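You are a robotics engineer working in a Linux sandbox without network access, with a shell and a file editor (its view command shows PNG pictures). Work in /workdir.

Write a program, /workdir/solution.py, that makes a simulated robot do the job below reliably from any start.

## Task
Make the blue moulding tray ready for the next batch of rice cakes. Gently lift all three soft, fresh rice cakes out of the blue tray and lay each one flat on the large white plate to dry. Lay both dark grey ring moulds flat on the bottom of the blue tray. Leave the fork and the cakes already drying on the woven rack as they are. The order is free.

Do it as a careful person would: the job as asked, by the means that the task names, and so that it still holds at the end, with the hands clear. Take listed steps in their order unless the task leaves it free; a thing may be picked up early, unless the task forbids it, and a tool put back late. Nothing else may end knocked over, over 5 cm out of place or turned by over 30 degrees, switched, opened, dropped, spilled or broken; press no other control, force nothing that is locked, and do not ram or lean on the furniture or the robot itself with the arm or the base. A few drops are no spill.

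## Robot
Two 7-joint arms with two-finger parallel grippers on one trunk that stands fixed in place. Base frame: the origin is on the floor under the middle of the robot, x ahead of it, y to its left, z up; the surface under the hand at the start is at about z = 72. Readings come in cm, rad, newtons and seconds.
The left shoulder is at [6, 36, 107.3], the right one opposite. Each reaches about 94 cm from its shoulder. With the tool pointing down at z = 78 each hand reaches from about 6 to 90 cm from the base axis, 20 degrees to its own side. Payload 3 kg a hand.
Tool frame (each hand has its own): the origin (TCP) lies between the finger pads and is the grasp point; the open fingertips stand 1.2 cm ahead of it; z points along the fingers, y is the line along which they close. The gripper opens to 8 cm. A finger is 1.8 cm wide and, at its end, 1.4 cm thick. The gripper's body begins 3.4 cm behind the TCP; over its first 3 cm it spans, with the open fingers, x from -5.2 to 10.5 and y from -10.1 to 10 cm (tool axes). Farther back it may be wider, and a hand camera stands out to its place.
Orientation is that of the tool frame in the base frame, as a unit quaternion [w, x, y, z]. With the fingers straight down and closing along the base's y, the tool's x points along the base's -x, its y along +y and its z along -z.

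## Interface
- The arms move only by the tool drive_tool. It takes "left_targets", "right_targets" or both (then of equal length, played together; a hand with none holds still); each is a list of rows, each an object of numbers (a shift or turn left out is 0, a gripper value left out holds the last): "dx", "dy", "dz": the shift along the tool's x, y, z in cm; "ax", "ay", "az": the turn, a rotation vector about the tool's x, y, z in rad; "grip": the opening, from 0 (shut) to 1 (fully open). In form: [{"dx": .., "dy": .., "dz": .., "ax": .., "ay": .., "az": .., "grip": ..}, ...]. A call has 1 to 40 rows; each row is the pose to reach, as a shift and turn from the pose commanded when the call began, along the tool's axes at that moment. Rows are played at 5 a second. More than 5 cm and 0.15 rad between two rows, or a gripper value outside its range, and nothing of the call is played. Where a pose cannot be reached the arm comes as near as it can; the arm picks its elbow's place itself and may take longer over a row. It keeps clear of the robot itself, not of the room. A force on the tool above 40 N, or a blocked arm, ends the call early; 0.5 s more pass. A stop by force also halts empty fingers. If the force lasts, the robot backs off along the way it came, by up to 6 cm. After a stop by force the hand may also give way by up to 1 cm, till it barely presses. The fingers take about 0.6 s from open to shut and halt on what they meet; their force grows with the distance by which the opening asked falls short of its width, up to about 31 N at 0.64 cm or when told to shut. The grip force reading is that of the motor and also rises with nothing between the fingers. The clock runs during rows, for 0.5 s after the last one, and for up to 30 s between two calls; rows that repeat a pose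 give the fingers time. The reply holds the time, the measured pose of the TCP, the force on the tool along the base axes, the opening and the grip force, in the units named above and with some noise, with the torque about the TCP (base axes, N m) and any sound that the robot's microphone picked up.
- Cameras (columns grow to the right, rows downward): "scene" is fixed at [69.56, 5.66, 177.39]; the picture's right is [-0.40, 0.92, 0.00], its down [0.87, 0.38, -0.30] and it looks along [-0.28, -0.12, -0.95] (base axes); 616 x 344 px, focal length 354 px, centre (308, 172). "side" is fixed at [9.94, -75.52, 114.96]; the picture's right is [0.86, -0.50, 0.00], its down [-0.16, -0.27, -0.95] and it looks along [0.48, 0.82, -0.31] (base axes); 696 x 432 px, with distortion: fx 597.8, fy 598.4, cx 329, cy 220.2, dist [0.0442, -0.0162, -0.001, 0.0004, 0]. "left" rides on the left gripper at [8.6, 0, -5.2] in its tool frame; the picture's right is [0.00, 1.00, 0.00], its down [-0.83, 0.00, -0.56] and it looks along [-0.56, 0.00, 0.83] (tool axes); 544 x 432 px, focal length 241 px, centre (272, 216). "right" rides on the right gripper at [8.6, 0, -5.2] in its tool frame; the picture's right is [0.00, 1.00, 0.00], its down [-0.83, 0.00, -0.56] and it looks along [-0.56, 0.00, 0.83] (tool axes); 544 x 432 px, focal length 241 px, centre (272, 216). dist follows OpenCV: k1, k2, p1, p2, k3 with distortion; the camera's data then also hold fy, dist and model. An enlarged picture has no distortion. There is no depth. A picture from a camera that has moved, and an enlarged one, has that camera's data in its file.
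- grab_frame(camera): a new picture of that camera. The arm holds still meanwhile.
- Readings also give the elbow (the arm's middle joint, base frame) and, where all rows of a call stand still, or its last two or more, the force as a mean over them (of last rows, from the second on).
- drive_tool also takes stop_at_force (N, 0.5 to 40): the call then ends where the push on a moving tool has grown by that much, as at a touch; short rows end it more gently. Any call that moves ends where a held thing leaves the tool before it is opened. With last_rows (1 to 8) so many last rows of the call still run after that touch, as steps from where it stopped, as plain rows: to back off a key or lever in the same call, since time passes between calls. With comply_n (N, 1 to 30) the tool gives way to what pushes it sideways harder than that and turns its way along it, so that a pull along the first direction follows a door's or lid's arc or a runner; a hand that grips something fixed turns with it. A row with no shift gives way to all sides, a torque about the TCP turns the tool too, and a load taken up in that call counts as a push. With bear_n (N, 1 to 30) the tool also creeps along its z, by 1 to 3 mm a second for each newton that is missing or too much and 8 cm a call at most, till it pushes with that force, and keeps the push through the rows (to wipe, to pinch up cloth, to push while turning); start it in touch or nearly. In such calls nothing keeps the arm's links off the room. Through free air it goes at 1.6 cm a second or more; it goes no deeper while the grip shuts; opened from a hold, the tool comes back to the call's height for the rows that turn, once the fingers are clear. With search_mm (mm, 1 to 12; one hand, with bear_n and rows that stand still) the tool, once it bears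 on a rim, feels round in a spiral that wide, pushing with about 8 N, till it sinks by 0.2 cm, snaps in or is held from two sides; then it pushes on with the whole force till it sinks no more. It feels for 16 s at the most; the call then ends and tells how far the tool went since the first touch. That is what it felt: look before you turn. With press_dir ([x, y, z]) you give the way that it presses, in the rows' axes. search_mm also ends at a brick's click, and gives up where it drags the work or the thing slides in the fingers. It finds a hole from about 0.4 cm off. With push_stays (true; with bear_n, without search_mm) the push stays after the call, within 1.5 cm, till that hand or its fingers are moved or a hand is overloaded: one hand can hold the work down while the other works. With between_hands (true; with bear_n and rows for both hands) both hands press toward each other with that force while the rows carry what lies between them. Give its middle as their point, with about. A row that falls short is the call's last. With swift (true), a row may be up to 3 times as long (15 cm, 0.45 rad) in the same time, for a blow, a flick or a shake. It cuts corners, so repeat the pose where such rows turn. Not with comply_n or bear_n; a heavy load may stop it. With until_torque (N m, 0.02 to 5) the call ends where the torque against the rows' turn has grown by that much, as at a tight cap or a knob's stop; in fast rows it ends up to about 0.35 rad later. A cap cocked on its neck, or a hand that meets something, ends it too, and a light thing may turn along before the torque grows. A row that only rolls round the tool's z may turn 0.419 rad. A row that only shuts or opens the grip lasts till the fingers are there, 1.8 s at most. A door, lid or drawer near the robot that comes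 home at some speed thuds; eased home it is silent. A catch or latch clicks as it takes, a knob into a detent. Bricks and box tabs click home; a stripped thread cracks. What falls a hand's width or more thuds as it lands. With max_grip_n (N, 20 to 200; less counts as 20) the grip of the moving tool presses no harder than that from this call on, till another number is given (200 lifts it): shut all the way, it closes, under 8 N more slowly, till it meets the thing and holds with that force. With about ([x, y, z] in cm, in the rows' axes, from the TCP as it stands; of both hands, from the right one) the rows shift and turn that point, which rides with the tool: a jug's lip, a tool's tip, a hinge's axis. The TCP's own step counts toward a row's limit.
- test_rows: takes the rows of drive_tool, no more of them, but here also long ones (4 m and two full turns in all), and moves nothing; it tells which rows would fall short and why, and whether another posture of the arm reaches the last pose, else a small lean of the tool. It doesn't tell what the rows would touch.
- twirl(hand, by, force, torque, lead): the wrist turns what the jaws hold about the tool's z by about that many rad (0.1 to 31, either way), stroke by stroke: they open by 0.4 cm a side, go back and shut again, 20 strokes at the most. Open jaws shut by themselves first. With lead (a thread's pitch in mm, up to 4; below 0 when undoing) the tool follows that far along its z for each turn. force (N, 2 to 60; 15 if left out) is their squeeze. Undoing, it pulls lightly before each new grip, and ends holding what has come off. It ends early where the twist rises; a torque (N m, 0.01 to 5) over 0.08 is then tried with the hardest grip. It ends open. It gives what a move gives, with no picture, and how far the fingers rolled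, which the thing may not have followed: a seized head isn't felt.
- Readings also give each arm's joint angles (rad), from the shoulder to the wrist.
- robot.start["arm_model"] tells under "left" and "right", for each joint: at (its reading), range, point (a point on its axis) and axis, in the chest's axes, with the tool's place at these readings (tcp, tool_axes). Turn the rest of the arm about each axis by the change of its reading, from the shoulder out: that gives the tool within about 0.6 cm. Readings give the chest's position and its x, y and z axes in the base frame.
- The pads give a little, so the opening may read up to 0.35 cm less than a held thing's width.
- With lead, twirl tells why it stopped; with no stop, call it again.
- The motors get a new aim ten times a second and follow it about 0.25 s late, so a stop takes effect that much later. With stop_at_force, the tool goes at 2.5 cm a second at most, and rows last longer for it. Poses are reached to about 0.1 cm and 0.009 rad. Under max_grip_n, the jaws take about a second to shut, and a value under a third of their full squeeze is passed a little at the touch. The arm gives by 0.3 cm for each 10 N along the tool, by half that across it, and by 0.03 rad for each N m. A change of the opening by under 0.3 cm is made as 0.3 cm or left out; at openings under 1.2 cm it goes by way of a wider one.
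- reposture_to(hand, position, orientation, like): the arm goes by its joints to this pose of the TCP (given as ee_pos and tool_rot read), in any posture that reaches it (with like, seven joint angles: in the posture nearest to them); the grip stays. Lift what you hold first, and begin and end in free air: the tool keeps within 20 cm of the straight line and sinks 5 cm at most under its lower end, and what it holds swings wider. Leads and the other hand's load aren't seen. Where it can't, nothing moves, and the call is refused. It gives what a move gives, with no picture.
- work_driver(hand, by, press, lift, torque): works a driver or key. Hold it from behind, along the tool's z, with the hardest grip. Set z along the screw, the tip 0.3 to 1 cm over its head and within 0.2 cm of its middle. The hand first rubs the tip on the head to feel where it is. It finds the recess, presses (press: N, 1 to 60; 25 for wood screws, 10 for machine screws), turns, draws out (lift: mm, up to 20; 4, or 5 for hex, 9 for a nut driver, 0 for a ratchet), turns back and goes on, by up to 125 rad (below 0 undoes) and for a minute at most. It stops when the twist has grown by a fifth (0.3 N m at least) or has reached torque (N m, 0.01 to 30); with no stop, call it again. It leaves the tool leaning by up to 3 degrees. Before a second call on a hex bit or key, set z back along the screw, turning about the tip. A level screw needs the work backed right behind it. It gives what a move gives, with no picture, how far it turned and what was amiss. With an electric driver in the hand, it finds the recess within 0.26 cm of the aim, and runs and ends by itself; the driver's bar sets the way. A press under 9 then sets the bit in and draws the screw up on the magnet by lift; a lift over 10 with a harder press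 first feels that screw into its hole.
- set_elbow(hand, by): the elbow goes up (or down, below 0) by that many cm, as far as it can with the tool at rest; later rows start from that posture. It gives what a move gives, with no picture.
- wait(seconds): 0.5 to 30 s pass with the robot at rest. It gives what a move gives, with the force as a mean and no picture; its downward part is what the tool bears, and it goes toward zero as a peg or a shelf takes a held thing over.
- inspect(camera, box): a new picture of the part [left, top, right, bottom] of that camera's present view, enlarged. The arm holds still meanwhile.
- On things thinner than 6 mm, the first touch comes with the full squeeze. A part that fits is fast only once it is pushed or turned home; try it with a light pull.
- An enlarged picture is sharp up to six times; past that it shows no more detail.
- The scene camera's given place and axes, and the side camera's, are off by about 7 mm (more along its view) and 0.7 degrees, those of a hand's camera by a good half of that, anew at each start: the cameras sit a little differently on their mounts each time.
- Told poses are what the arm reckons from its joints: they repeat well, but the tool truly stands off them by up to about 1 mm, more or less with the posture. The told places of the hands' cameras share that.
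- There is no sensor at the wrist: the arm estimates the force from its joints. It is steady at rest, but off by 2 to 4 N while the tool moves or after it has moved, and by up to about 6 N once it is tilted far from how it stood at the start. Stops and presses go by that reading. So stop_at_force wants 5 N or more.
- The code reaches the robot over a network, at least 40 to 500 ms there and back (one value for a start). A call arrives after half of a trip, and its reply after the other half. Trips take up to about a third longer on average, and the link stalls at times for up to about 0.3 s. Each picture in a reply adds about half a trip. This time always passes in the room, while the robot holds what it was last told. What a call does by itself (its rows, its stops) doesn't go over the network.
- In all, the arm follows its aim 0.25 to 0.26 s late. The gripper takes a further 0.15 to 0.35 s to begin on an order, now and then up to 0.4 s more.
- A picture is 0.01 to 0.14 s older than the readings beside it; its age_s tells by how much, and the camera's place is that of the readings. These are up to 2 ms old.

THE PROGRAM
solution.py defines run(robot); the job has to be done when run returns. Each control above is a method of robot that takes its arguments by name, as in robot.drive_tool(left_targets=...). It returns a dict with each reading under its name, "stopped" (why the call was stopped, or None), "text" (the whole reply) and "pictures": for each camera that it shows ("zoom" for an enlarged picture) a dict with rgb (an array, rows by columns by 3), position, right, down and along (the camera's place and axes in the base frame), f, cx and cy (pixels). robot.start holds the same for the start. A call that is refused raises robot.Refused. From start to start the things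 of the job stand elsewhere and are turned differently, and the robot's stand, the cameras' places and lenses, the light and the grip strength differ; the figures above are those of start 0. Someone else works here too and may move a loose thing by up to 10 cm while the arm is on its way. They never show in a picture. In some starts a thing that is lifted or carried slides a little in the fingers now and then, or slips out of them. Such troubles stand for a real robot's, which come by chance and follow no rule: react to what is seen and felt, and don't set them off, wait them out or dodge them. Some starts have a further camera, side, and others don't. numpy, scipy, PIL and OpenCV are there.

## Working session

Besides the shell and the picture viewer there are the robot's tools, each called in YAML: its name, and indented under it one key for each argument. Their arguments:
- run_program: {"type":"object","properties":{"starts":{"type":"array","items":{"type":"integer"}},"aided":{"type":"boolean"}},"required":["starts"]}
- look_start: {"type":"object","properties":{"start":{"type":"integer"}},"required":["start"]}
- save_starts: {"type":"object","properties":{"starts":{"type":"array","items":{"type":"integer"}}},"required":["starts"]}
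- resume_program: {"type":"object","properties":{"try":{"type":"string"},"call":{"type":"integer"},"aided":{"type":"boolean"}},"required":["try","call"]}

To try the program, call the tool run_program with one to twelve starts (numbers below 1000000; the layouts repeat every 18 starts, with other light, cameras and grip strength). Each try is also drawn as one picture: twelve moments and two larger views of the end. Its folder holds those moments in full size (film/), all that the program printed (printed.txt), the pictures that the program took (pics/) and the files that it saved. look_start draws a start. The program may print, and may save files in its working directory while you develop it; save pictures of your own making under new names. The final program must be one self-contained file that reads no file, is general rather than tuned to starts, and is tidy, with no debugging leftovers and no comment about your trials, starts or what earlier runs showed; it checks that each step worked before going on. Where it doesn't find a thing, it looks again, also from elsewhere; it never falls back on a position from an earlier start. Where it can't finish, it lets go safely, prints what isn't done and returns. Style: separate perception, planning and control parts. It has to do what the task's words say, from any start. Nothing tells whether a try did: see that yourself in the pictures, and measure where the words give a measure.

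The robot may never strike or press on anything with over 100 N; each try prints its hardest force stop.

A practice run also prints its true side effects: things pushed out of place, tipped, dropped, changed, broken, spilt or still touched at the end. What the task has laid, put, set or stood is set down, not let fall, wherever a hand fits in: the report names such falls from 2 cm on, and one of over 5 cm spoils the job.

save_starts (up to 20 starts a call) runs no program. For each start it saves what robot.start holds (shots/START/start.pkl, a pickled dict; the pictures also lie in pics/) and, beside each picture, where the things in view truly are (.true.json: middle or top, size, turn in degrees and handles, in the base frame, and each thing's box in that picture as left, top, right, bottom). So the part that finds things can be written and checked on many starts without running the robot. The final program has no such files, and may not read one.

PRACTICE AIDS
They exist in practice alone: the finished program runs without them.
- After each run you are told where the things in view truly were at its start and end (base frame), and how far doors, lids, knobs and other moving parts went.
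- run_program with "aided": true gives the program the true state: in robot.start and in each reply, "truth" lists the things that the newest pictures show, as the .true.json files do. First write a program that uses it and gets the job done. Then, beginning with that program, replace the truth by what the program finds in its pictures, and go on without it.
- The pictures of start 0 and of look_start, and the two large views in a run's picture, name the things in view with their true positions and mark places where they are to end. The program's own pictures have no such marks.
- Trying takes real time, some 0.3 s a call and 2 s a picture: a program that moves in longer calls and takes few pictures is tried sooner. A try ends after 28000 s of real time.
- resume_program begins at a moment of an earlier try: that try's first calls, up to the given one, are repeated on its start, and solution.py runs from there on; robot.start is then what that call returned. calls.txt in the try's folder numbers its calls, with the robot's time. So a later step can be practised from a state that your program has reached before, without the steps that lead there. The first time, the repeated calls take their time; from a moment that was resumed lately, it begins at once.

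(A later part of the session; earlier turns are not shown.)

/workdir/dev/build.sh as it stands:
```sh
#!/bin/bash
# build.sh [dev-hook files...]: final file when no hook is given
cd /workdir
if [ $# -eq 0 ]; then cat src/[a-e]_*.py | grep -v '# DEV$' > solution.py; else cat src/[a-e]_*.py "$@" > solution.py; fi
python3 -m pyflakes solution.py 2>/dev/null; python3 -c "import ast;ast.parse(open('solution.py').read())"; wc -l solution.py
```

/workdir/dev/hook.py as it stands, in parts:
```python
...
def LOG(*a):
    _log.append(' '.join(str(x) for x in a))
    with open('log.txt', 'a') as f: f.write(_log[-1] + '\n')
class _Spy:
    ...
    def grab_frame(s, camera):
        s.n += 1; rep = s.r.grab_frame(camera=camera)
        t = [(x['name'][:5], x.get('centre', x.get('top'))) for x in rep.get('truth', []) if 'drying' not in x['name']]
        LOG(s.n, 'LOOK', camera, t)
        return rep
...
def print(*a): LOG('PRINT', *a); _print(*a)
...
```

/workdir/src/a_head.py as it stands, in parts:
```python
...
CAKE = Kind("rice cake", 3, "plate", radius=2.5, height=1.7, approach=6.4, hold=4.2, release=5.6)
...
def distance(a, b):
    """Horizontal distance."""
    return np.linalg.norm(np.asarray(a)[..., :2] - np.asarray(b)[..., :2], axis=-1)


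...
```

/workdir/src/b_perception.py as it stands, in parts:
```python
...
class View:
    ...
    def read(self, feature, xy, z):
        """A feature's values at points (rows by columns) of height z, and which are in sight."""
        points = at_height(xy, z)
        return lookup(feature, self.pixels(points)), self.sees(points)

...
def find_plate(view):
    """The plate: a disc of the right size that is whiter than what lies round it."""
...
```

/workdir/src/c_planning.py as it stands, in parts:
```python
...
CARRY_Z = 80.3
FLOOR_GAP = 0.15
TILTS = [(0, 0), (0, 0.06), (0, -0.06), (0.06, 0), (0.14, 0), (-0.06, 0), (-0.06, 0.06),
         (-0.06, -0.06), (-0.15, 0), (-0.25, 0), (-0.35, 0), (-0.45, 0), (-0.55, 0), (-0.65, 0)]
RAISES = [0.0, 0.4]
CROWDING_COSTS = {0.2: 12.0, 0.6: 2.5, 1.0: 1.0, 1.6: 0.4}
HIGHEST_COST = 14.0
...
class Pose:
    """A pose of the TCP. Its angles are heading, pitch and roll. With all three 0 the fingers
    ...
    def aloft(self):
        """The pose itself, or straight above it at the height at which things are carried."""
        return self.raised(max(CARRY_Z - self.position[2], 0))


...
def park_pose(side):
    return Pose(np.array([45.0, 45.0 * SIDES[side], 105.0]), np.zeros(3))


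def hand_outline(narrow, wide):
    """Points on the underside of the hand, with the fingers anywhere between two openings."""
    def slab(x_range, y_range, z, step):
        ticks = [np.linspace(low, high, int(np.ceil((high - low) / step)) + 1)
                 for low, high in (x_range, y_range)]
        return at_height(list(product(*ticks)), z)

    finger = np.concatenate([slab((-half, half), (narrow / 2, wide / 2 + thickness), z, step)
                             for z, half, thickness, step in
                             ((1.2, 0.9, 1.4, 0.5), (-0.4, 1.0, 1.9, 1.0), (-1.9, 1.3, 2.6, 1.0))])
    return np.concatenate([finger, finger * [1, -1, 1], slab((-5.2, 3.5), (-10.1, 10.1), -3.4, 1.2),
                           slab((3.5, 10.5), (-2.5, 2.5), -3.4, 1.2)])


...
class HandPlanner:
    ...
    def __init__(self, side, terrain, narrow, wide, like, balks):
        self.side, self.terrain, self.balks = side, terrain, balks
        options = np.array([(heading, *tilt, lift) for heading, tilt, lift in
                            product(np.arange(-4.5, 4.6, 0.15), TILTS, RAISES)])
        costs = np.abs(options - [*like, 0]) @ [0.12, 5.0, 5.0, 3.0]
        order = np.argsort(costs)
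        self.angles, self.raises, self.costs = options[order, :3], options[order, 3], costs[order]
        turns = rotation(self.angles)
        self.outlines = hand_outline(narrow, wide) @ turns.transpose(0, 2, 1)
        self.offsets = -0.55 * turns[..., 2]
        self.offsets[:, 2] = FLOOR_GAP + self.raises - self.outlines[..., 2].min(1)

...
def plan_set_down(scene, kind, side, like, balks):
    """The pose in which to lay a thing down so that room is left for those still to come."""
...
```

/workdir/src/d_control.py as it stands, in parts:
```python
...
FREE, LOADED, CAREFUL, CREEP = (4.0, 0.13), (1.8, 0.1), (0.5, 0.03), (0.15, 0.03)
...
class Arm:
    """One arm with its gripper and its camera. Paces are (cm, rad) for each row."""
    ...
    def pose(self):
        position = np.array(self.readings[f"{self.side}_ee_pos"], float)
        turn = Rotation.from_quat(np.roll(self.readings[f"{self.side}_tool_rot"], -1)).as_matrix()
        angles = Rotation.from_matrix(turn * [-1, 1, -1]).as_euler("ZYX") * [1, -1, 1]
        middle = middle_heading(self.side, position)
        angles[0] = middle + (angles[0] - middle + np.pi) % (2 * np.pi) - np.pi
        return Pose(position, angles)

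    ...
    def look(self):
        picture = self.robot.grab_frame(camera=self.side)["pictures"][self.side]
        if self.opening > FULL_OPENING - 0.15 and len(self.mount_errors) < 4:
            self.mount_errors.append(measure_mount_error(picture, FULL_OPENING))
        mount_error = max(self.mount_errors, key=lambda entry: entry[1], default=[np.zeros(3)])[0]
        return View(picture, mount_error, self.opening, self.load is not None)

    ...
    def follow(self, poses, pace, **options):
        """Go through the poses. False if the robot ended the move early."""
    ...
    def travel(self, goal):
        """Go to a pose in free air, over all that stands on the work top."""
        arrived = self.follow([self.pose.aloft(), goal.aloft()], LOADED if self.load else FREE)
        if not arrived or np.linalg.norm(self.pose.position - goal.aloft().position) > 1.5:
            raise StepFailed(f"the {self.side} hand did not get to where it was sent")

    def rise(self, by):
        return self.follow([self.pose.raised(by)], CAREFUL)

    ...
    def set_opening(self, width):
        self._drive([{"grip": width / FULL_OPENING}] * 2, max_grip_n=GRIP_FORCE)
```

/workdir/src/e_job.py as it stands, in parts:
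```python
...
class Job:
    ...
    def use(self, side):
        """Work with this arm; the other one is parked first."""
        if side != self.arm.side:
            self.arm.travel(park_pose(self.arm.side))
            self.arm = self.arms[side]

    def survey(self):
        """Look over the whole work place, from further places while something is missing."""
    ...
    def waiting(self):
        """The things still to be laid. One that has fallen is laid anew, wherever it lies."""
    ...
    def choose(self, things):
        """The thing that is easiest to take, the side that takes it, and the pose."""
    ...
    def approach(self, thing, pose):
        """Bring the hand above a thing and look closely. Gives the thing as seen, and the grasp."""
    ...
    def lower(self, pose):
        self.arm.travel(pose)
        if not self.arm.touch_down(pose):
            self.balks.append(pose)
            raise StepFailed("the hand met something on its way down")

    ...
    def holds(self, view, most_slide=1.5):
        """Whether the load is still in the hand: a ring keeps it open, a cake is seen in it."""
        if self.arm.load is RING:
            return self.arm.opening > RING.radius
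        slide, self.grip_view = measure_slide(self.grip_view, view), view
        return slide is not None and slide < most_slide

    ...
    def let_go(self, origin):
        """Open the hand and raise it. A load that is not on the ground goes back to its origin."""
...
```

```bash
cd /workdir && cat > dev/exp_body.py <<'EOF'

_run0 = _run
def _run(robot):
    l = Arm(robot, 'left'); a = Arm(robot, 'right'); l.travel(park_pose('left'))
    P = lambda x, y, z, h=0.: Pose(np.array([x, y, z], float), np.array([h, 0., 0.]))
    a.travel(P(66, -29, 81)); a.look(); a.set_opening(0)
    a.follow([P(66, -29, 72.4)], CAREFUL, stop_at_force=8)
    a.follow([P(66, -22, 72.4)], CREEP, stop_at_force=5)
    edge = a.pose.position[1] + 1.4
    print('edge', edge)
    a.follow([P(66, -29, 72.4), P(66, -29, 81)], LOADED)
    a.travel(P(66, edge + .3, 81)); a.follow([P(66, edge + .3, 74.5)], LOADED); a.follow([P(66, edge + .3, 72)], CREEP, stop_at_force=5)
    top = a.pose.position[2] - 1.2; print('top', top)
    for name, h, ds in (('+y', 0., (5, 7, 8.5, 9.2, 9.7, 10.2)), ('-x', np.pi / 2, (1.6, 2.1, 2.6, 3.2, 4, 5)), ('+x', -np.pi / 2, (2, 3.5, 5, 7, 9, 10, 10.6))):
        for d in ds:
            y = edge - d
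            if d == ds[0]: a.travel(P(66, y, 81, h))
            a.follow([P(66, y, max(a.pose.position[2] + 1, top - 2.6), h), P(66, y, top - 2.6, h)], CAREFUL, stop_at_force=8)
            a.follow([P(66, y, top - 6.4, h)], CREEP, stop_at_force=5)
            print(name, d, round(a.pose.position[2] - top, 2), a.readings['right_contact_force'])
    a.travel(park_pose('right'))
EOF
dev/build.sh dev/hook.py dev/exp_body.py
```

```text
1155 solution.py
```

run_program:
  starts: [23]
  aided: true

```text
start 23: the program ran to its end; ended at 177 s after 53 calls; force stops 0; side effects: none; picture: runs/007_start23/film.png
truly, at the start (base frame, cm): fresh rice cake middle [40.1, -3.5, 73.1]; dinner plate middle [90.6, -12.2, 73.4], turned 121.0 degrees; fresh rice cake middle [33.9, -1.6, 73.0]; fresh rice cake middle [34.9, -12.1, 73.1]; ring mould middle [57.9, 12.0, 72.6], turned 76.0 degrees; blue tray top [39.7, -9.0, 72.4], turned 91.0 degrees; ring mould middle [75.4, 13.9, 72.6], turned -58.0 degrees; drying rice cake middle [60.6, 29.0, 72.7], turned -154.0 degrees; drying rice cake middle [60.7, 23.1, 72.7], turned 67.0 degrees; drying rice cake middle [67.1, 29.2, 72.7], turned -110.0 degrees; drying rice cake middle [67.0, 23.6, 72.7], turned 154.0 degrees; drying rice cake middle [54.4, 24.3, 72.7], turned -82.0 degrees; drying rice cake middle [54.2, 30.1, 72.7], turned 144.0 degrees; drying rice cake middle [60.3, 35.2, 72.7], turned -164.0 degrees; drying rice cake middle [67.0, 34.7, 72.7], turned -11.0 degrees; drying rice cake middle [72.3, 28.9, 72.8], turned -97.0 degrees
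truly, at the end (base frame, cm): fresh rice cake middle [40.1, -3.5, 73.1]; dinner plate middle [90.6, -12.2, 73.4], turned 121.0 degrees; fresh rice cake middle [33.9, -1.6, 73.0]; fresh rice cake middle [34.9, -12.1, 73.1]; ring mould middle [57.9, 12.0, 72.6], turned 76.0 degrees; blue tray top [39.7, -9.0, 72.4], turned 91.0 degrees; ring mould middle [75.4, 13.9, 72.6], turned -58.0 degrees; drying rice cake middle [42.6, 42.1, 72.7], turned -136.0 degrees; drying rice cake middle [49.2, 47.9, 72.7], turned 74.0 degrees; drying rice cake middle [49.0, 41.9, 72.7], turned -128.0 degrees; drying rice cake middle [47.7, 53.6, 72.8], turned 8.0 degrees; drying rice cake middle [41.9, 36.4, 72.7], turned -90.0 degrees; drying rice cake middle [48.4, 36.4, 72.7], turned 30.0 degrees; drying rice cake middle [36.3, 40.8, 72.8], turned -41.0 degrees; drying rice cake middle [55.0, 41.6, 72.8], turned 173.0 degrees; drying rice cake middle [55.8, 47.8, 72.7], turned -121.0 degrees
edge -25.05
top 72.34
+y 5 -3.46 [1.3, -1.2, 0.0]
+y 7 -3.49 [0.3, -0.8, 0.9]
+y 8.5 -3.52 [0.1, -1.6, 0.0]
+y 9.2 -3.52 [-0.7, -1.7, 1.6]
+y 9.7 -3.87 [0.5, -0.6, 0.0]
+y 10.2 -5.65 [-0.2, -0.6, 1.0]
-x 1.6 -3.57 [0.6, -0.5, 0.9]
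-x 2.1 -4.54 [0.6, -0.2, 0.8]
-x 2.6 -4.56 [-0.4, 0.1, 0.8]
-x 3.2 -4.51 [0.6, 0.1, 0.6]
-x 4 -4.54 [0.7, 0.4, 0.7]
-x 5 -4.54 [1.3, -0.6, 1.2]
+x 2 -4.91 [0.3, -0.5, 1.1]
+x 3.5 -4.91 [0.4, -1.2, 0.7]
+x 5 -4.92 [0.0, 0.0, 0.6]
+x 7 -4.91 [-0.1, -0.8, 0.1]
+x 9 -4.97 [0.5, -0.1, -0.7]
+x 10 -5.68 [0.6, 0.2, 0.3]
+x 10.6 -5.67 [-0.8, -1.3, 1.1]
```

```bash
cd /workdir && python3 - <<'EOF'
import cv2,numpy as np,glob
fs=sorted(glob.glob('runs/007_start23/film/*'))
print(fs)
a=cv2.imread('start0/pics/000_side.png'); cv2.imwrite('dev/m.png',cv2.resize(a,None,fx=2,fy=2,interpolation=cv2.INTER_CUBIC))
EOF
```

```text
['runs/007_start23/film/00_0s.png', 'runs/007_start23/film/01_11s.png', 'runs/007_start23/film/02_26s.png', 'runs/007_start23/film/03_45s.png', 'runs/007_start23/film/04_59s.png', 'runs/007_start23/film/05_77s.png', 'runs/007_start23/film/06_98s.png', 'runs/007_start23/film/07_110s.png', 'runs/007_start23/film/08_124s.png', 'runs/007_start23/film/09_138s.png', 'runs/007_start23/film/10_159s.png', 'runs/007_start23/film/11_177s.png']
```

View /workdir/runs/007_start23/film.png

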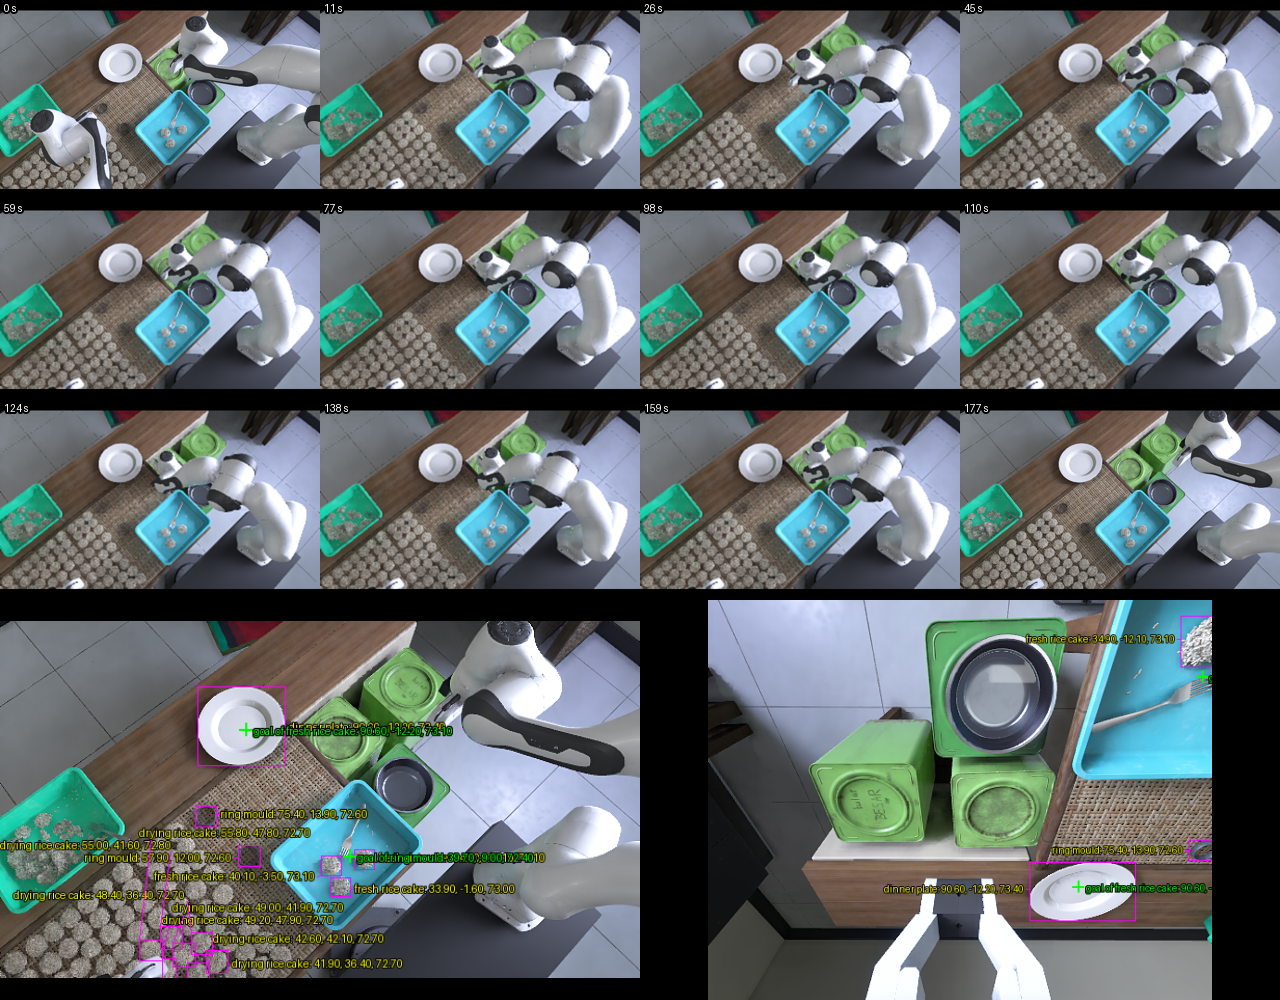

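```bash
cd /workdir && python3 - <<'EOF'
s=open('src/c_planning.py').read()
s=s.replace('''    return np.concatenate([finger, finger * [1, -1, 1], slab((-5.2, 3.5), (-10.1, 10.1), -3.4, 1.2),
                           slab((3.5, 10.5), (-2.5, 2.5), -3.4, 1.2)])
''','''    body = [slab((-2.0, 2.0), (-9.6, 9.6), -3.45, 1.0), slab((-3.2, 3.2), (-10.1, 10.1), -4.5, 2.0),
            slab((-5.2, -3.2), (-5.0, 5.0), -4.5, 1.2), slab((3.2, 10.3), (-2.5, 2.5), -4.9, 1.2)]
    return np.concatenate([finger, finger * [1, -1, 1], *body])
''')
s=s.replace('''FLOOR_GAP = 0.15
TILTS = [(0, 0), (0, 0.06), (0, -0.06), (0.06, 0), (0.14, 0), (-0.06, 0), (-0.06, 0.06),
         (-0.06, -0.06), (-0.15, 0), (-0.25, 0), (-0.35, 0), (-0.45, 0), (-0.55, 0), (-0.65, 0)]
RAISES = [0.0, 0.4]
''','''FLOOR_GAP = 0.02
TILTS = [(0, 0.025), (0, -0.025)] + [(pitch, 0) for pitch in np.arange(-0.7, 0.35, 0.1)]
RAISES = [0.0, 0.35]
''')
s=s.replace("@ [0.12, 5.0, 5.0, 3.0]","@ [0.12, 5.0, 80.0, 14.0]")
open('src/c_planning.py','w').write(s)
EOF
cat > dev/exp_hold.py <<'EOF'

def _run(robot):
    seed = int(abs(robot.start['right_ee_pos'][0] * 100 + robot.start['left_ee_pos'][1] * 1000))
    rng = np.random.default_rng(seed)
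    job = Job(robot); job.use('right'); arm = job.arm
    def cake_truth(xy):
        rep = robot.r.grab_frame(camera='right')
        c = min((t for t in rep['truth'] if t['name'] == 'fresh rice cake'), key=lambda t: distance(t['centre'], xy))
        return c
    for k in range(3):
        job.survey()
        things = [t for t in job.waiting() if t.kind is CAKE and t.support == 'tray']
        try:
            thing, side, pose = job.choose(things); thing, pose = job.approach(thing, pose)
        except StepFailed as e:
            LOG('fail', e); continue
        w = [4.55, 4.35, 4.15][(k + seed) % 3]
        arm.set_opening(CAKE.approach); job.lower(pose)
        c0 = cake_truth(pose.position); z0 = arm.pose.position[2]
        arm.set_opening(w); arm.load = CAKE; job.scene.things.remove(thing)
        job.grip_view = arm.look(); wr = arm.opening
        rel = lambda: round(cake_truth(arm.pose.position)['centre'][2] - arm.pose.position[2] - (c0['centre'][2] - z0), 2)
        arm.rise(1.6); r1 = rel(); job.holds(arm.look())
        r2 = r3 = c1 = None
        if r1 > -1.2:
            hover = plan_set_down(job.scene, CAKE, 'right', pose.angles, [])
            arm.follow([arm.pose.aloft()], LOADED); r2 = rel()
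            arm.travel(hover); r3 = rel(); view = arm.look(); job.holds(view)
            pl = find_plate(view)
            if pl and distance(pl.xy, job.scene.dishes['plate'].xy) > 2: job.scene.dishes['plate'] = pl; hover = plan_set_down(job.scene, CAKE, 'right', hover.angles, [])
            job.lower(hover)
        job.let_go(None)
        c1 = cake_truth(arm.pose.position)
        LOG('RESULT w', w, wr, 'angles', pose.angles, 'z-tcp', round(c0['centre'][2] - z0, 2), 'off', (np.array(c0['centre'][:2]) - pose.position[:2]), 'sag', r1, r2, r3, 'top', round(c0['top_z'] - c0['centre'][2], 1), round(c1['top_z'] - c1['centre'][2], 1), c1['centre'])
    arm.travel(park_pose('right'))
EOF
dev/build.sh dev/hook.py dev/exp_hold.py
```

```text
1169 solution.py
```

run_program:
  starts: [19,20,21,22,24,25,26,28]
  aided: true

```text
start 19: the program ran to its end; ended at 161 s after 89 calls; force stops 0; side effects: none; picture: runs/008_start19/film.png
truly, at the start (base frame, cm): fresh rice cake middle [33.3, -13.2, 73.0]; dinner plate middle [75.1, -11.8, 73.5], turned 4.0 degrees; fresh rice cake middle [39.4, -15.2, 73.0]; fresh rice cake middle [38.7, -4.9, 73.0]; ring mould middle [53.8, -2.3, 72.6], turned 61.0 degrees; blue tray top [33.8, -8.0, 72.3], turned -89.0 degrees; ring mould middle [74.9, 10.2, 72.8], turned -97.0 degrees; drying rice cake middle [62.1, 24.2, 72.7], turned -110.0 degrees; drying rice cake middle [62.0, 18.6, 72.7], turned 154.0 degrees; drying rice cake middle [67.3, 23.9, 72.8], turned -97.0 degrees; drying rice cake middle [67.4, 18.7, 72.8], turned -113.0 degrees; drying rice cake middle [55.6, 24.0, 72.7], turned -154.0 degrees; drying rice cake middle [55.7, 18.1, 72.7], turned 67.0 degrees; drying rice cake middle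 [62.0, 29.6, 72.7], turned -11.0 degrees; drying rice cake middle [67.3, 29.2, 72.8], turned 6.0 degrees; drying rice cake middle [55.3, 30.2, 72.7], turned -164.0 degrees
truly, at the end (base frame, cm): fresh rice cake middle [73.0, -14.7, 73.4]; dinner plate middle [75.0, -11.8, 73.5], turned 4.0 degrees; fresh rice cake middle [39.2, -15.1, 73.0]; fresh rice cake middle [73.3, -8.2, 73.5]; ring mould middle [53.8, -2.3, 72.6], turned 61.0 degrees; blue tray top [33.9, -7.9, 72.3], turned -89.0 degrees; ring mould middle [74.9, 10.2, 72.8], turned -97.0 degrees; drying rice cake middle [44.2, 42.9, 72.7], turned 74.0 degrees; drying rice cake middle [42.7, 48.6, 72.8], turned 8.0 degrees; drying rice cake middle [49.1, 48.5, 72.8], turned -76.0 degrees; drying rice cake middle [50.9, 42.8, 72.7], turned -121.0 degrees; drying rice cake middle [38.1, 43.2, 72.7], turned -101.0 degrees; drying rice cake middle [44.0, 36.9, 72.7], turned -128.0 degrees; drying rice cake middle [43.4, 53.9, 72.7], turned -162.0 degrees; drying rice cake middle [36.4, 48.6, 72.7], turned 80.0 degrees; drying rice cake middle [50.0, 36.6, 72.8], turned 173.0 degrees

start 20: the program ran to its end; ended at 161 s after 91 calls; force stops 0; side effects: fresh cake was dropped, not set down; fresh rice cake was let fall 5 cm into its place; picture: runs/008_start20/film.png
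truly, at the start (base frame, cm): fresh rice cake middle [34.6, -6.7, 73.1]; dinner plate middle [77.3, -8.7, 73.5], turned 166.0 degrees; fresh rice cake middle [28.6, -4.7, 73.0]; fresh rice cake middle [29.4, -15.1, 73.2]; ring mould middle [59.0, 13.2, 72.6], turned 149.0 degrees; blue tray top [34.2, -11.9, 72.5], turned 92.0 degrees; ring mould middle [71.8, 13.5, 72.6], turned -8.0 degrees; drying rice cake middle [49.4, 24.3, 72.7], turned -82.0 degrees; drying rice cake middle [55.7, 23.1, 72.7], turned 67.0 degrees; drying rice cake middle [43.5, 25.5, 72.8], turned 43.0 degrees; drying rice cake middle [49.2, 30.1, 72.7], turned 144.0 degrees; drying rice cake middle [55.6, 29.0, 72.7], turned -154.0 degrees; drying rice cake middle [44.0, 31.1, 72.7], turned -156.0 degrees; drying rice cake middle [37.6, 24.7, 72.7], turned 112.0 degrees; drying rice cake middle [62.0, 23.6, 72.7], turned 154.0 degrees; drying rice cake middle [38.6, 30.9, 72.7], turned -108.0 degrees
truly, at the end (base frame, cm): fresh rice cake middle [75.3, -12.0, 73.5]; dinner plate middle [77.4, -8.7, 73.5], turned 166.0 degrees; fresh rice cake middle [32.1, -2.2, 73.1]; fresh rice cake middle [75.1, -5.4, 73.6]; ring mould middle [59.0, 13.2, 72.6], turned 149.0 degrees; blue tray top [34.4, -11.8, 72.5], turned 92.0 degrees; ring mould middle [71.8, 13.5, 72.6], turned -8.0 degrees; drying rice cake middle [44.2, 47.9, 72.7], turned 74.0 degrees; drying rice cake middle [44.0, 41.9, 72.7], turned -128.0 degrees; drying rice cake middle [50.0, 41.6, 72.8], turned 173.0 degrees; drying rice cake middle [50.9, 47.8, 72.7], turned -121.0 degrees; drying rice cake middle [38.1, 48.2, 72.7], turned -101.0 degrees; drying rice cake middle [37.6, 42.1, 72.7], turned -136.0 degrees;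 drying rice cake middle [42.7, 53.6, 72.8], turned 8.0 degrees; drying rice cake middle [43.4, 36.4, 72.7], turned 30.0 degrees; drying rice cake middle [49.1, 53.5, 72.8], turned -76.0 degrees

start 21: the program ran to its end; ended at 170 s after 89 calls; force stops 1, the hardest at 40 N; side effects: none; picture: runs/008_start21/film.png
truly, at the start (base frame, cm): fresh rice cake middle [38.3, -8.2, 73.0]; dinner plate middle [74.3, -12.0, 73.4], turned 34.0 degrees; fresh rice cake middle [44.4, -10.2, 73.0]; fresh rice cake middle [43.7, 0.1, 73.0]; ring mould middle [66.1, 12.5, 72.6], turned 147.0 degrees; blue tray top [38.8, -3.0, 72.3], turned -89.0 degrees; ring mould middle [79.6, 13.2, 72.8], turned -127.0 degrees; drying rice cake middle [60.7, 23.1, 72.7], turned 67.0 degrees; drying rice cake middle [67.0, 23.6, 72.7], turned 154.0 degrees; drying rice cake middle [60.6, 29.0, 72.7], turned -154.0 degrees; drying rice cake middle [67.1, 29.2, 72.7], turned -110.0 degrees; drying rice cake middle [72.4, 23.7, 72.8], turned -113.0 degrees; drying rice cake middle [54.4, 24.3, 72.7], turned -82.0 degrees; drying rice cake middle [72.3, 28.9, 72.8], turned -97.0 degrees; drying rice cake middle [54.2, 30.0, 72.7], turned 144.0 degrees; drying rice cake middle [67.0, 34.6, 72.7], turned -11.0 degrees
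truly, at the end (base frame, cm): fresh rice cake middle [72.5, -14.7, 73.4]; dinner plate middle [74.6, -11.8, 73.4], turned 32.0 degrees; fresh rice cake middle [44.4, -9.9, 73.0]; fresh rice cake middle [72.8, -8.4, 73.4]; ring mould middle [66.1, 12.5, 72.6], turned 147.0 degrees; blue tray top [38.9, -2.8, 72.3], turned -89.0 degrees; ring mould middle [79.6, 13.2, 72.8], turned -127.0 degrees; drying rice cake middle [43.1, 48.2, 72.7], turned -101.0 degrees; drying rice cake middle [42.6, 42.1, 72.7], turned -136.0 degrees; drying rice cake middle [49.2, 47.9, 72.7], turned 74.0 degrees; drying rice cake middle [49.0, 41.9, 72.7], turned -128.0 degrees; drying rice cake middle [37.0, 47.1, 72.7], turned -151.0 degrees; drying rice cake middle [47.7, 53.6, 72.8], turned 8.0 degrees; drying rice cake middle [41.4, 53.5, 72.7], turned 80.0 degrees; drying rice cake middle [48.4, 36.4, 72.7], turned 30.0 degrees; drying rice cake middle [41.9, 36.4, 72.7], turned -90.0 degrees

start 22: the program ran to its end; ended at 156 s after 90 calls; force stops 0; side effects: none; picture: runs/008_start22/film.png
truly, at the start (base frame, cm): fresh rice cake middle [38.3, -3.2, 73.0]; dinner plate middle [76.9, -5.1, 73.4], turned -105.0 degrees; fresh rice cake middle [44.4, -5.2, 73.0]; fresh rice cake middle [43.7, 5.1, 73.0]; ring mould middle [59.6, 18.1, 72.6], turned -129.0 degrees; blue tray top [38.8, 2.1, 72.3], turned -89.0 degrees; ring mould middle [77.4, 18.0, 72.6], turned -71.0 degrees; drying rice cake middle [60.7, 28.1, 72.7], turned 67.0 degrees; drying rice cake middle [60.6, 34.0, 72.7], turned -154.0 degrees; drying rice cake middle [67.0, 28.6, 72.7], turned 154.0 degrees; drying rice cake middle [67.1, 34.2, 72.7], turned -110.0 degrees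; drying rice cake middle [54.4, 29.3, 72.7], turned -82.0 degrees; drying rice cake middle [54.2, 35.1, 72.7], turned 144.0 degrees; drying rice cake middle [60.3, 40.2, 72.7], turned -164.0 degrees; drying rice cake middle [72.4, 28.7, 72.8], turned -113.0 degrees; drying rice cake middle [67.0, 39.7, 72.7], turned -11.0 degrees
truly, at the end (base frame, cm): fresh rice cake middle [78.9, -8.3, 73.5]; dinner plate middle [76.9, -5.1, 73.4], turned -105.0 degrees; fresh rice cake middle [79.1, -1.5, 73.5]; fresh rice cake middle [73.4, -4.9, 73.4]; ring mould middle [59.6, 18.1, 72.6], turned -129.0 degrees; blue tray top [38.8, 2.0, 72.3], turned -89.0 degrees; ring mould middle [77.4, 18.0, 72.6], turned -71.0 degrees; drying rice cake middle [42.6, 47.1, 72.7], turned -136.0 degrees; drying rice cake middle [49.0, 46.9, 72.7], turned -128.0 degrees; drying rice cake middle [41.9, 41.4, 72.7], turned -90.0 degrees; drying rice cake middle [48.4, 41.4, 72.7], turned 30.0 degrees; drying rice cake middle [43.1, 53.2, 72.7], turned -101.0 degrees; drying rice cake middle [36.3, 45.8, 72.8], turned -41.0 degrees; drying rice cake middle [49.2, 52.9, 72.7], turned 74.0 degrees; drying rice cake middle [43.6, 36.0, 72.7], turned -108.0 degrees; drying rice cake middle [49.0, 36.1, 72.7], turned -156.0 degrees

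start 24: the program ran to its end; ended at 160 s after 89 calls; force stops 1, the hardest at 40 N; side effects: none; picture: runs/008_start24/film.png
truly, at the start (base frame, cm): fresh rice cake middle [33.3, -13.2, 73.0]; dinner plate middle [69.9, -15.5, 73.4], turned 49.0 degrees; fresh rice cake middle [39.4, -15.2, 73.0]; fresh rice cake middle [38.7, -4.9, 73.0]; ring mould middle [60.5, 9.3, 72.6], turned -169.0 degrees; blue tray top [33.8, -7.9, 72.3], turned -89.0 degrees; ring mould middle [69.6, 9.1, 72.6], turned 162.0 degrees; drying rice cake middle [62.0, 18.6, 72.7], turned 154.0 degrees; drying rice cake middle [67.4, 18.7, 72.8], turned -113.0 degrees; drying rice cake middle [62.1, 24.2, 72.7], turned -110.0 degrees; drying rice cake middle [67.3, 23.9, 72.8], turned -97.0 degrees; drying rice cake middle [55.7, 18.1, 72.7], turned 67.0 degrees; drying rice cake middle [72.7, 18.7, 72.8], turned 64.0 degrees; drying rice cake middle [55.6, 24.0, 72.7], turned -154.0 degrees; drying rice cake middle [72.5, 24.1, 72.7], turned 10.0 degrees; drying rice cake middle [67.3, 29.2, 72.8], turned 6.0 degrees
truly, at the end (base frame, cm): fresh rice cake middle [68.0, -18.4, 73.4]; dinner plate middle [70.0, -15.5, 73.4], turned 48.0 degrees; fresh rice cake middle [73.8, -14.9, 73.5]; fresh rice cake middle [68.1, -12.4, 73.4]; ring mould middle [60.5, 9.3, 72.6], turned -169.0 degrees; blue tray top [34.0, -7.8, 72.3], turned -89.0 degrees; ring mould middle [69.6, 9.1, 72.6], turned 162.0 degrees; drying rice cake middle [44.2, 42.9, 72.7], turned 74.0 degrees; drying rice cake middle [42.7, 48.6, 72.8], turned 8.0 degrees; drying rice cake middle [49.1, 48.5, 72.8], turned -76.0 degrees; drying rice cake middle [50.8, 42.8, 72.7],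 turned -121.0 degrees; drying rice cake middle [38.1, 43.2, 72.7], turned -101.0 degrees; drying rice cake middle [44.0, 36.9, 72.7], turned -128.0 degrees; drying rice cake middle [43.4, 53.9, 72.7], turned -162.0 degrees; drying rice cake middle [36.4, 48.6, 72.7], turned 80.0 degrees; drying rice cake middle [50.0, 36.6, 72.8], turned 173.0 degrees

start 25: the program ran to its end; ended at 157 s after 89 calls; force stops 0; side effects: none; picture: runs/008_start25/film.png
truly, at the start (base frame, cm): fresh rice cake middle [34.8, -12.6, 73.0]; dinner plate middle [74.4, -12.3, 73.5], turned 6.0 degrees; fresh rice cake middle [40.9, -14.5, 73.0]; fresh rice cake middle [40.0, -4.1, 73.0]; ring mould middle [54.3, -1.3, 72.6], turned -174.0 degrees; blue tray top [35.2, -7.3, 72.3], turned -88.0 degrees; ring mould middle [71.8, 10.6, 72.6], turned -89.0 degrees; drying rice cake middle [62.1, 24.2, 72.7], turned -110.0 degrees; drying rice cake middle [62.0, 29.6, 72.7], turned -11.0 degrees; drying rice cake middle [67.3, 23.9, 72.8], turned -97.0 degrees; drying rice cake middle [67.3, 29.2, 72.8], turned 6.0 degrees; drying rice cake middle [62.0, 18.6, 72.7], turned 154.0 degrees; drying rice cake middle [55.6, 24.0, 72.7], turned -154.0 degrees; drying rice cake middle [67.4, 18.7, 72.8], turned -113.0 degrees; drying rice cake middle [55.3, 30.2, 72.7], turned -164.0 degrees; drying rice cake middle [55.7, 18.1, 72.7], turned 67.0 degrees
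truly, at the end (base frame, cm): fresh rice cake middle [72.4, -16.3, 73.4]; dinner plate middle [74.5, -12.3, 73.5], turned 7.0 degrees; fresh rice cake middle [40.9, -14.4, 73.0]; fresh rice cake middle [72.9, -9.7, 73.5]; ring mould middle [54.3, -1.3, 72.6], turned -174.0 degrees; blue tray top [35.2, -7.3, 72.3], turned -88.0 degrees; ring mould middle [71.8, 10.6, 72.6], turned -89.0 degrees; drying rice cake middle [44.2, 42.9, 72.7], turned 74.0 degrees; drying rice cake middle [42.7, 48.6, 72.8], turned 8.0 degrees; drying rice cake middle [49.1, 48.5, 72.8], turned -76.0 degrees; drying rice cake middle [50.9, 42.8, 72.7], turned -121.0 degrees; drying rice cake middle [38.1, 43.2, 72.7], turned -101.0 degrees; drying rice cake middle [44.0, 36.9, 72.7], turned -128.0 degrees; drying rice cake middle [43.4, 53.9, 72.7], turned -162.0 degrees; drying rice cake middle [36.4, 48.6, 72.7], turned 80.0 degrees; drying rice cake middle [50.0, 36.6, 72.8], turned 173.0 degrees

start 26: the program ran to its end; ended at 151 s after 81 calls; force stops 0; side effects: none; picture: runs/008_start26/film.png
truly, at the start (base frame, cm): fresh rice cake middle [34.1, -11.3, 73.1]; dinner plate middle [77.5, -8.2, 73.5], turned -16.0 degrees; fresh rice cake middle [33.4, -18.3, 73.2]; fresh rice cake middle [42.6, -15.6, 73.2]; ring mould middle [74.9, 15.2, 72.8], turned -102.0 degrees; blue tray top [39.2, -11.2, 72.4], turned -175.0 degrees; ring mould middle [64.8, 14.4, 72.6], turned 118.0 degrees; drying rice cake middle [67.4, 23.7, 72.8], turned -113.0 degrees; stained tin lid middle [64.8, -34.8, 65.7], turned -88.0 degrees; drying rice cake middle [62.0, 23.6, 72.7], turned 154.0 degrees; drying rice cake middle [72.7, 23.7, 72.8], turned 64.0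 degrees; drying rice cake middle [67.3, 28.9, 72.8], turned -97.0 degrees; drying rice cake middle [55.7, 23.1, 72.7], turned 67.0 degrees; drying rice cake middle [62.1, 29.2, 72.7], turned -110.0 degrees; drying rice cake middle [72.5, 29.1, 72.7], turned 10.0 degrees; drying rice cake middle [55.6, 29.0, 72.7], turned -154.0 degrees
truly, at the end (base frame, cm): fresh rice cake middle [75.7, -11.5, 73.5]; dinner plate middle [77.5, -8.2, 73.5], turned -16.0 degrees; fresh rice cake middle [33.5, -18.2, 73.2]; fresh rice cake middle [75.8, -5.0, 73.6]; ring mould middle [74.9, 15.2, 72.8], turned -102.0 degrees; blue tray top [39.1, -11.0, 72.4], turned -174.0 degrees; ring mould middle [64.8, 14.4, 72.6], turned 118.0 degrees; drying rice cake middle [44.2, 47.9, 72.7], turned 74.0 degrees; drying rice cake middle [44.0, 41.9, 72.7], turned -128.0 degrees; drying rice cake middle [50.0, 41.6, 72.8], turned 173.0 degrees; drying rice cake middle [50.9, 47.8, 72.7], turned -121.0 degrees; drying rice cake middle [38.1, 48.2, 72.7], turned -101.0 degrees; drying rice cake middle [37.6, 42.1, 72.7], turned -136.0 degrees; drying rice cake middle [42.7, 53.6, 72.8], turned 8.0 degrees; drying rice cake middle [43.4, 36.4, 72.7], turned 30.0 degrees; drying rice cake middle [49.1, 53.5, 72.8], turned -76.0 degrees

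start 28: the program ran to its end; ended at 171 s after 89 calls; force stops 1, the hardest at 40 N; side effects: none; picture: runs/008_start28/film.png
truly, at the start (base frame, cm): fresh rice cake middle [38.3, -8.2, 73.0]; dinner plate middle [76.3, -10.2, 73.4], turned -98.0 degrees; fresh rice cake middle [44.4, -10.2, 73.0]; fresh rice cake middle [43.7, 0.1, 73.0]; ring mould middle [61.2, 11.0, 72.6], turned 44.0 degrees; blue tray top [38.8, -3.0, 72.3], turned -89.0 degrees; ring mould middle [76.8, 13.3, 72.6], turned 20.0 degrees; drying rice cake middle [60.6, 29.0, 72.7], turned -154.0 degrees; drying rice cake middle [54.4, 24.3, 72.7], turned -82.0 degrees; drying rice cake middle [54.2, 30.0, 72.7], turned 144.0 degrees; drying rice cake middle [60.7, 23.1, 72.7], turned 67.0 degrees; drying rice cake middle [60.3, 35.2, 72.7], turned -164.0 degrees; drying rice cake middle [67.1, 29.2, 72.7], turned -110.0 degrees; drying rice cake middle [48.5, 25.5, 72.8], turned 43.0 degrees; drying rice cake middle [54.1, 35.9, 72.7], turned -48.0 degrees; drying rice cake middle [49.0, 31.1, 72.7], turned -156.0 degrees
truly, at the end (base frame, cm): fresh rice cake middle [74.5, -12.9, 73.4]; dinner plate middle [76.4, -10.2, 73.4], turned -99.0 degrees; fresh rice cake middle [80.2, -9.7, 73.5]; fresh rice cake middle [74.8, -6.7, 73.4]; ring mould middle [61.2, 11.0, 72.6], turned 44.0 degrees; blue tray top [38.9, -2.9, 72.3], turned -89.0 degrees; ring mould middle [76.8, 13.3, 72.6], turned 20.0 degrees; drying rice cake middle [43.1, 48.2, 72.7], turned -101.0 degrees; drying rice cake middle [42.6, 42.1, 72.7], turned -136.0 degrees; drying rice cake middle [49.2, 47.9, 72.7], turned 74.0 degrees; drying rice cake middle [49.0, 41.9, 72.7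], turned -128.0 degrees; drying rice cake middle [37.0, 47.1, 72.7], turned -151.0 degrees; drying rice cake middle [47.7, 53.6, 72.8], turned 8.0 degrees; drying rice cake middle [41.9, 36.4, 72.7], turned -90.0 degrees; drying rice cake middle [48.4, 36.4, 72.7], turned 30.0 degrees; drying rice cake middle [41.4, 53.5, 72.7], turned 80.0 degrees
```

```bash
cd /workdir && for d in runs/008_start*; do echo $d; grep -h "RESULT\|fail" $d/log.txt | cut -c1-200; grep -h "stopped" $d/log.txt | grep -v "as much as" | cut -c1-260; done; grep -B8 -A3 "stopped.*40" runs/008_start21/log.txt | cut -c1-220
```

```text
runs/008_start19
RESULT w 4.35 4.14 angles [-0.15 -0.    0.  ] z-tcp -0.6 off [0.29 0.04] sag -0.5 -0.55 -0.72 top 1.1 1.1 [73.4, -8.2, 73.5]
RESULT w 4.15 4.25 angles [ 2.1 -0.   0. ] z-tcp -0.56 off [-0.1  0.1] sag -0.22 -0.21 -0.22 top 1.0 1.1 [73.1, -14.6, 73.4]
RESULT w 4.55 4.57 angles [-0.6  0.1  0. ] z-tcp -0.68 off [0.03 0.01] sag -0.59 -6.6 -6.2 top 1.1 1.1 [73.3, -8.2, 73.5]
runs/008_start20
RESULT w 4.15 4.11 angles [-0.15 -0.    0.  ] z-tcp -0.57 off [-0.07 -0.15] sag -0.28 -0.33 -0.35 top 1.1 1.1 [75.0, -5.4, 73.6]
RESULT w 4.55 4.49 angles [ 2.1 -0.   0. ] z-tcp -0.54 off [0.07 0.24] sag -0.28 -0.35 -0.38 top 1.0 1.1 [75.3, -11.9, 73.5]
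RESULT w 4.35 4.38 angles [-0.6 -0.1  0. ] z-tcp -0.68 off [0.13 0.08] sag -0.41 -4.33 -6.08 top 1.2 1.1 [75.3, -12.0, 73.5]
runs/008_start21
RESULT w 4.35 4.4 angles [-0.15 -0.    0.  ] z-tcp -0.53 off [0.39 0.13] sag -0.58 -0.72 -0.8 top 1.1 1.1 [72.8, -8.3, 73.4]
RESULT w 4.15 4.0 angles [ 2.1 -0.   0. ] z-tcp -0.55 off [0.01 0.13] sag -0.12 -0.17 -0.17 top 1.0 1.1 [72.5, -14.7, 73.4]
RESULT w 4.55 4.59 angles [-0.6  0.1  0. ] z-tcp -0.63 off [ 0.11 -0.01] sag -0.78 -6.7 -6.17 top 1.1 1.1 [72.8, -8.4, 73.4]
69 t 157.5 r 16 {'stop_at_force': 5} [78.03, -11.56, 74.14] [-0.   0.1  0. ] F [0.3, -0.6, 0.1] w 4.59 0.1 stopped in row 11 (right hand): the force on the tool passed its limit at 40 N (the readings are from after th 
runs/008_start22
RESULT w 4.55 4.62 angles [ 0. -0.  0.] z-tcp -0.63 off [0.18 0.06] sag -0.79 -0.82 -0.81 top 1.1 1.1 [73.3, -4.9, 73.4]
RESULT w 4.35 4.31 angles [ 2.1 -0.   0. ] z-tcp -0.61 off [-0.12  0.01] sag -0.27 -0.23 -0.24 top 1.0 1.1 [78.9, -8.2, 73.5]
RESULT w 4.15 3.98 angles [ 2.55 -0.1   0.  ] z-tcp -0.69 off [-0.03  0.02] sag -0.35 -0.43 -0.4 top 1.1 1.1 [79.1, -1.5, 73.5]
runs/008_start24
RESULT w 4.55 4.52 angles [-0.15 -0.    0.  ] z-tcp -0.47 off [0.61 0.1 ] sag -0.57 -0.6 -0.77 top 1.1 1.1 [68.1, -12.3, 73.4]
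RESULT w 4.35 4.39 angles [ 2.1 -0.   0. ] z-tcp -0.5 off [-0.17  0.34] sag -0.35 -0.43 -0.43 top 1.0 1.1 [68.0, -18.3, 73.4]
RESULT w 4.15 4.12 angles [-0.6  0.1  0. ] z-tcp -0.58 off [ 0.35 -0.11] sag -0.4 -0.52 -0.46 top 1.1 1.1 [73.8, -14.9, 73.5]
70 t 150.5 r 2 {'max_grip_n': 20} [73.29, -15.32, 74.0] [-0.   0.1  0. ] F [0.1, -0.5, -0.8] w 5.61 0.2 stopped in row 1 (right hand): the force on the tool passed its limit at 40 N (the readings are from after the 
runs/008_start25
RESULT w 4.55 4.6 angles [-0.15 -0.    0.  ] z-tcp -0.53 off [0.34 0.25] sag -0.73 -6.74 -6.88 top 1.1 1.1 [40.9, -14.4, 73.0]
RESULT w 4.35 4.25 angles [ 0.15 -0.    0.  ] z-tcp -0.56 off [0.35 0.29] sag -0.29 -0.47 -0.44 top 1.1 1.1 [72.8, -9.6, 73.5]
RESULT w 4.15 4.13 angles [ 2.1 -0.   0. ] z-tcp -0.54 off [-0.04  0.08] sag -0.21 -0.23 -0.26 top 1.0 1.1 [72.4, -16.3, 73.4]
runs/008_start26
RESULT w 4.35 4.2 angles [-1.05 -0.    0.  ] z-tcp -0.59 off [-0.06 -0.13] sag -0.32 -0.41 -0.47 top 1.1 1.1 [75.8, -5.0, 73.6]
RESULT w 4.15 4.08 angles [ 0.75 -0.    0.  ] z-tcp -0.63 off [-0.13 -0.07] sag -0.23 -0.25 -0.21 top 1.1 1.1 [75.7, -11.5, 73.5]
RESULT w 4.55 4.56 angles [ 1.35 -0.1   0.  ] z-tcp -0.65 off [-0.17 -0.13] sag -1.56 None None top 1.1 1.1 [33.5, -18.2, 73.2]
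runs/008_start28
RESULT w 4.55 4.4 angles [-0.15 -0.    0.  ] z-tcp -0.54 off [0.39 0.01] sag -0.57 -0.6 -0.69 top 1.1 1.2 [74.8, -6.6, 73.4]
RESULT w 4.35 4.15 angles [ 2.1 -0.   0. ] z-tcp -0.53 off [-0.03  0.02] sag -0.27 -0.29 -0.34 top 1.0 1.1 [74.5, -12.9, 73.4]
RESULT w 4.15 4.15 angles [-0.6  0.1  0. ] z-tcp -0.62 off [ 0.13 -0.11] sag -0.36 -0.44 -0.41 top 1.1 1.2 [80.2, -9.7, 73.5]
70 t 160.2 r 2 {'max_grip_n': 20} [80.09, -9.63, 74.2] [-0.01  0.1   0.  ] F [1.7, -0.4, -1.3] w 5.62 0.0 stopped in row 2 (right hand): the force on the tool passed its limit at 40 N (the readings are from after the 
NCC 0.35 -15 30
   plan_set_down Pose(position=array([ 78.01, -11.54,  74.1 ]), angles=array([0. , 0.1, 0. ])) cpu 0.1
64 t 143.2 r 6  [44.31, -9.97, 80.33] [-0.6  0.1  0. ] F [-0.3, -0.8, -1.8] w 4.59 0.0  
65 t 148.7 r 22  [77.96, -11.41, 80.2] [-0.   0.1  0. ] F [-1.2, -0.7, 0.6] w 4.59 0.0  
66 LOOK right [('fresh', [72.5, -14.7, 73.4]), ('dinne', [74.6, -11.8, 73.4]), ('fresh', [44.4, -9.9, 73.0]), ('fresh', [72.8, -8.4, 73.4]), ('ring ', [66.1, 12.5, 72.6]), ('blue ', [38.9, -2.8, 72.3]), ('ring ', [79.6, 
NCC 0.13 -15 -35
67 t 151.0 r 4  [78.04, -11.59, 80.33] [ 0.01  0.1  -0.  ] F [-0.6, 0.3, 0.4] w 4.59 0.2  
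68 t 154.6 r 14 {'stop_at_force': 10} [78.04, -11.54, 75.27] [-0.   0.1  0. ] F [-0.6, -0.2, 0.3] w 4.59 0.1  
69 t 157.5 r 16 {'stop_at_force': 5} [78.03, -11.56, 74.14] [-0.   0.1  0. ] F [0.3, -0.6, 0.1] w 4.59 0.1 stopped in row 11 (right hand): the force on the tool passed its limit at 40 N (the readings are from after th 
70 t 159.1 r 2 {'max_grip_n': 20} [78.03, -11.56, 74.14] [-0.   0.1  0. ] F [0.3, -0.6, 0.1] w 5.59 0.1  
71 t 161.6 r 9  [78.01, -11.56, 76.63] [-0.   0.1  0. ] F [0.7, -0.2, -1.0] w 5.59 0.1  
72 t 163.6 r 6  [77.98, -11.54, 80.32] [-0.   0.1  0. ] F [0.6, -0.1, -0.8] w 5.59 0.0  
```

```bash
cd /workdir && ls runs/008_start21/pics | grep png | tr '\n' ' '; grep -n "LOOK\|NCC\|RESULT" runs/008_start21/log.txt | cut -c1-30 | tr '\n' ';'
```

```text
000_left.png 000_right.png 000_scene.png 000_side.png 004_right.png 006_right.png 009_right.png 015_right.png 018_right.png 020_right.png 021_right.png 024_right.png 027_right.png 028_right.png 038_right.png 041_right.png 043_right.png 046_right.png 052_right.png 055_right.png 057_right.png 058_right.png 061_right.png 064_right.png 065_right.png 075_right.png 078_right.png 080_right.png 083_right.png 089_right.png 091_right.png 094_right.png 095_right.png 097_right.png 100_right.png 101_right.png 110_right.png 3:3 LOOK right [('fresh', [38.;6:5 LOOK right [('fresh', [38.;16:7 LOOK right [('fresh', [38;25:13 LOOK right [('fresh', [3;27:15 LOOK right [('fresh', [3;28:NCC 0.58 1 -9;32:18 LOOK right [('fresh', [3;33:NCC 0.39 15 32;41:RESULT w 4.35 4.4 angles [-;43:27 LOOK right [('fresh', [3;46:29 LOOK right [('fresh', [3;53:31 LOOK right [('fresh', [3;61:37 LOOK right [('fresh', [3;63:39 LOOK right [('fresh', [3;64:NCC 0.92 0 -4;68:42 LOOK right [('fresh', [7;69:NCC 0.68 -1 -2;77:RESULT w 4.15 4.0 angles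 [ ;79:51 LOOK right [('fresh', [7;81:53 LOOK right [('fresh', [7;86:55 LOOK right [('fresh', [7;94:61 LOOK right [('fresh', [7;96:63 LOOK right [('fresh', [7;97:NCC 0.35 -15 30;101:66 LOOK right [('fresh', [;102:NCC 0.13 -15 -35;110:RESULT w 4.55 4.59 angles ;
```

```bash
cd /workdir && python3 - <<'EOF'
import cv2,numpy as np
d='runs/008_start21/pics/%03d_right.png'
rows=[]
for ids in ((15,18,21,28,38),(52,55,58,65,75),(89,91,95,97,110)):
    rows.append(np.hstack([cv2.resize(cv2.imread(d%i)[190:410,152:392],None,fx=1.5,fy=1.5,interpolation=cv2.INTER_CUBIC) for i in ids]))
cv2.imwrite('dev/m.png',np.vstack(rows))
EOF
```

```text
(no output)
```

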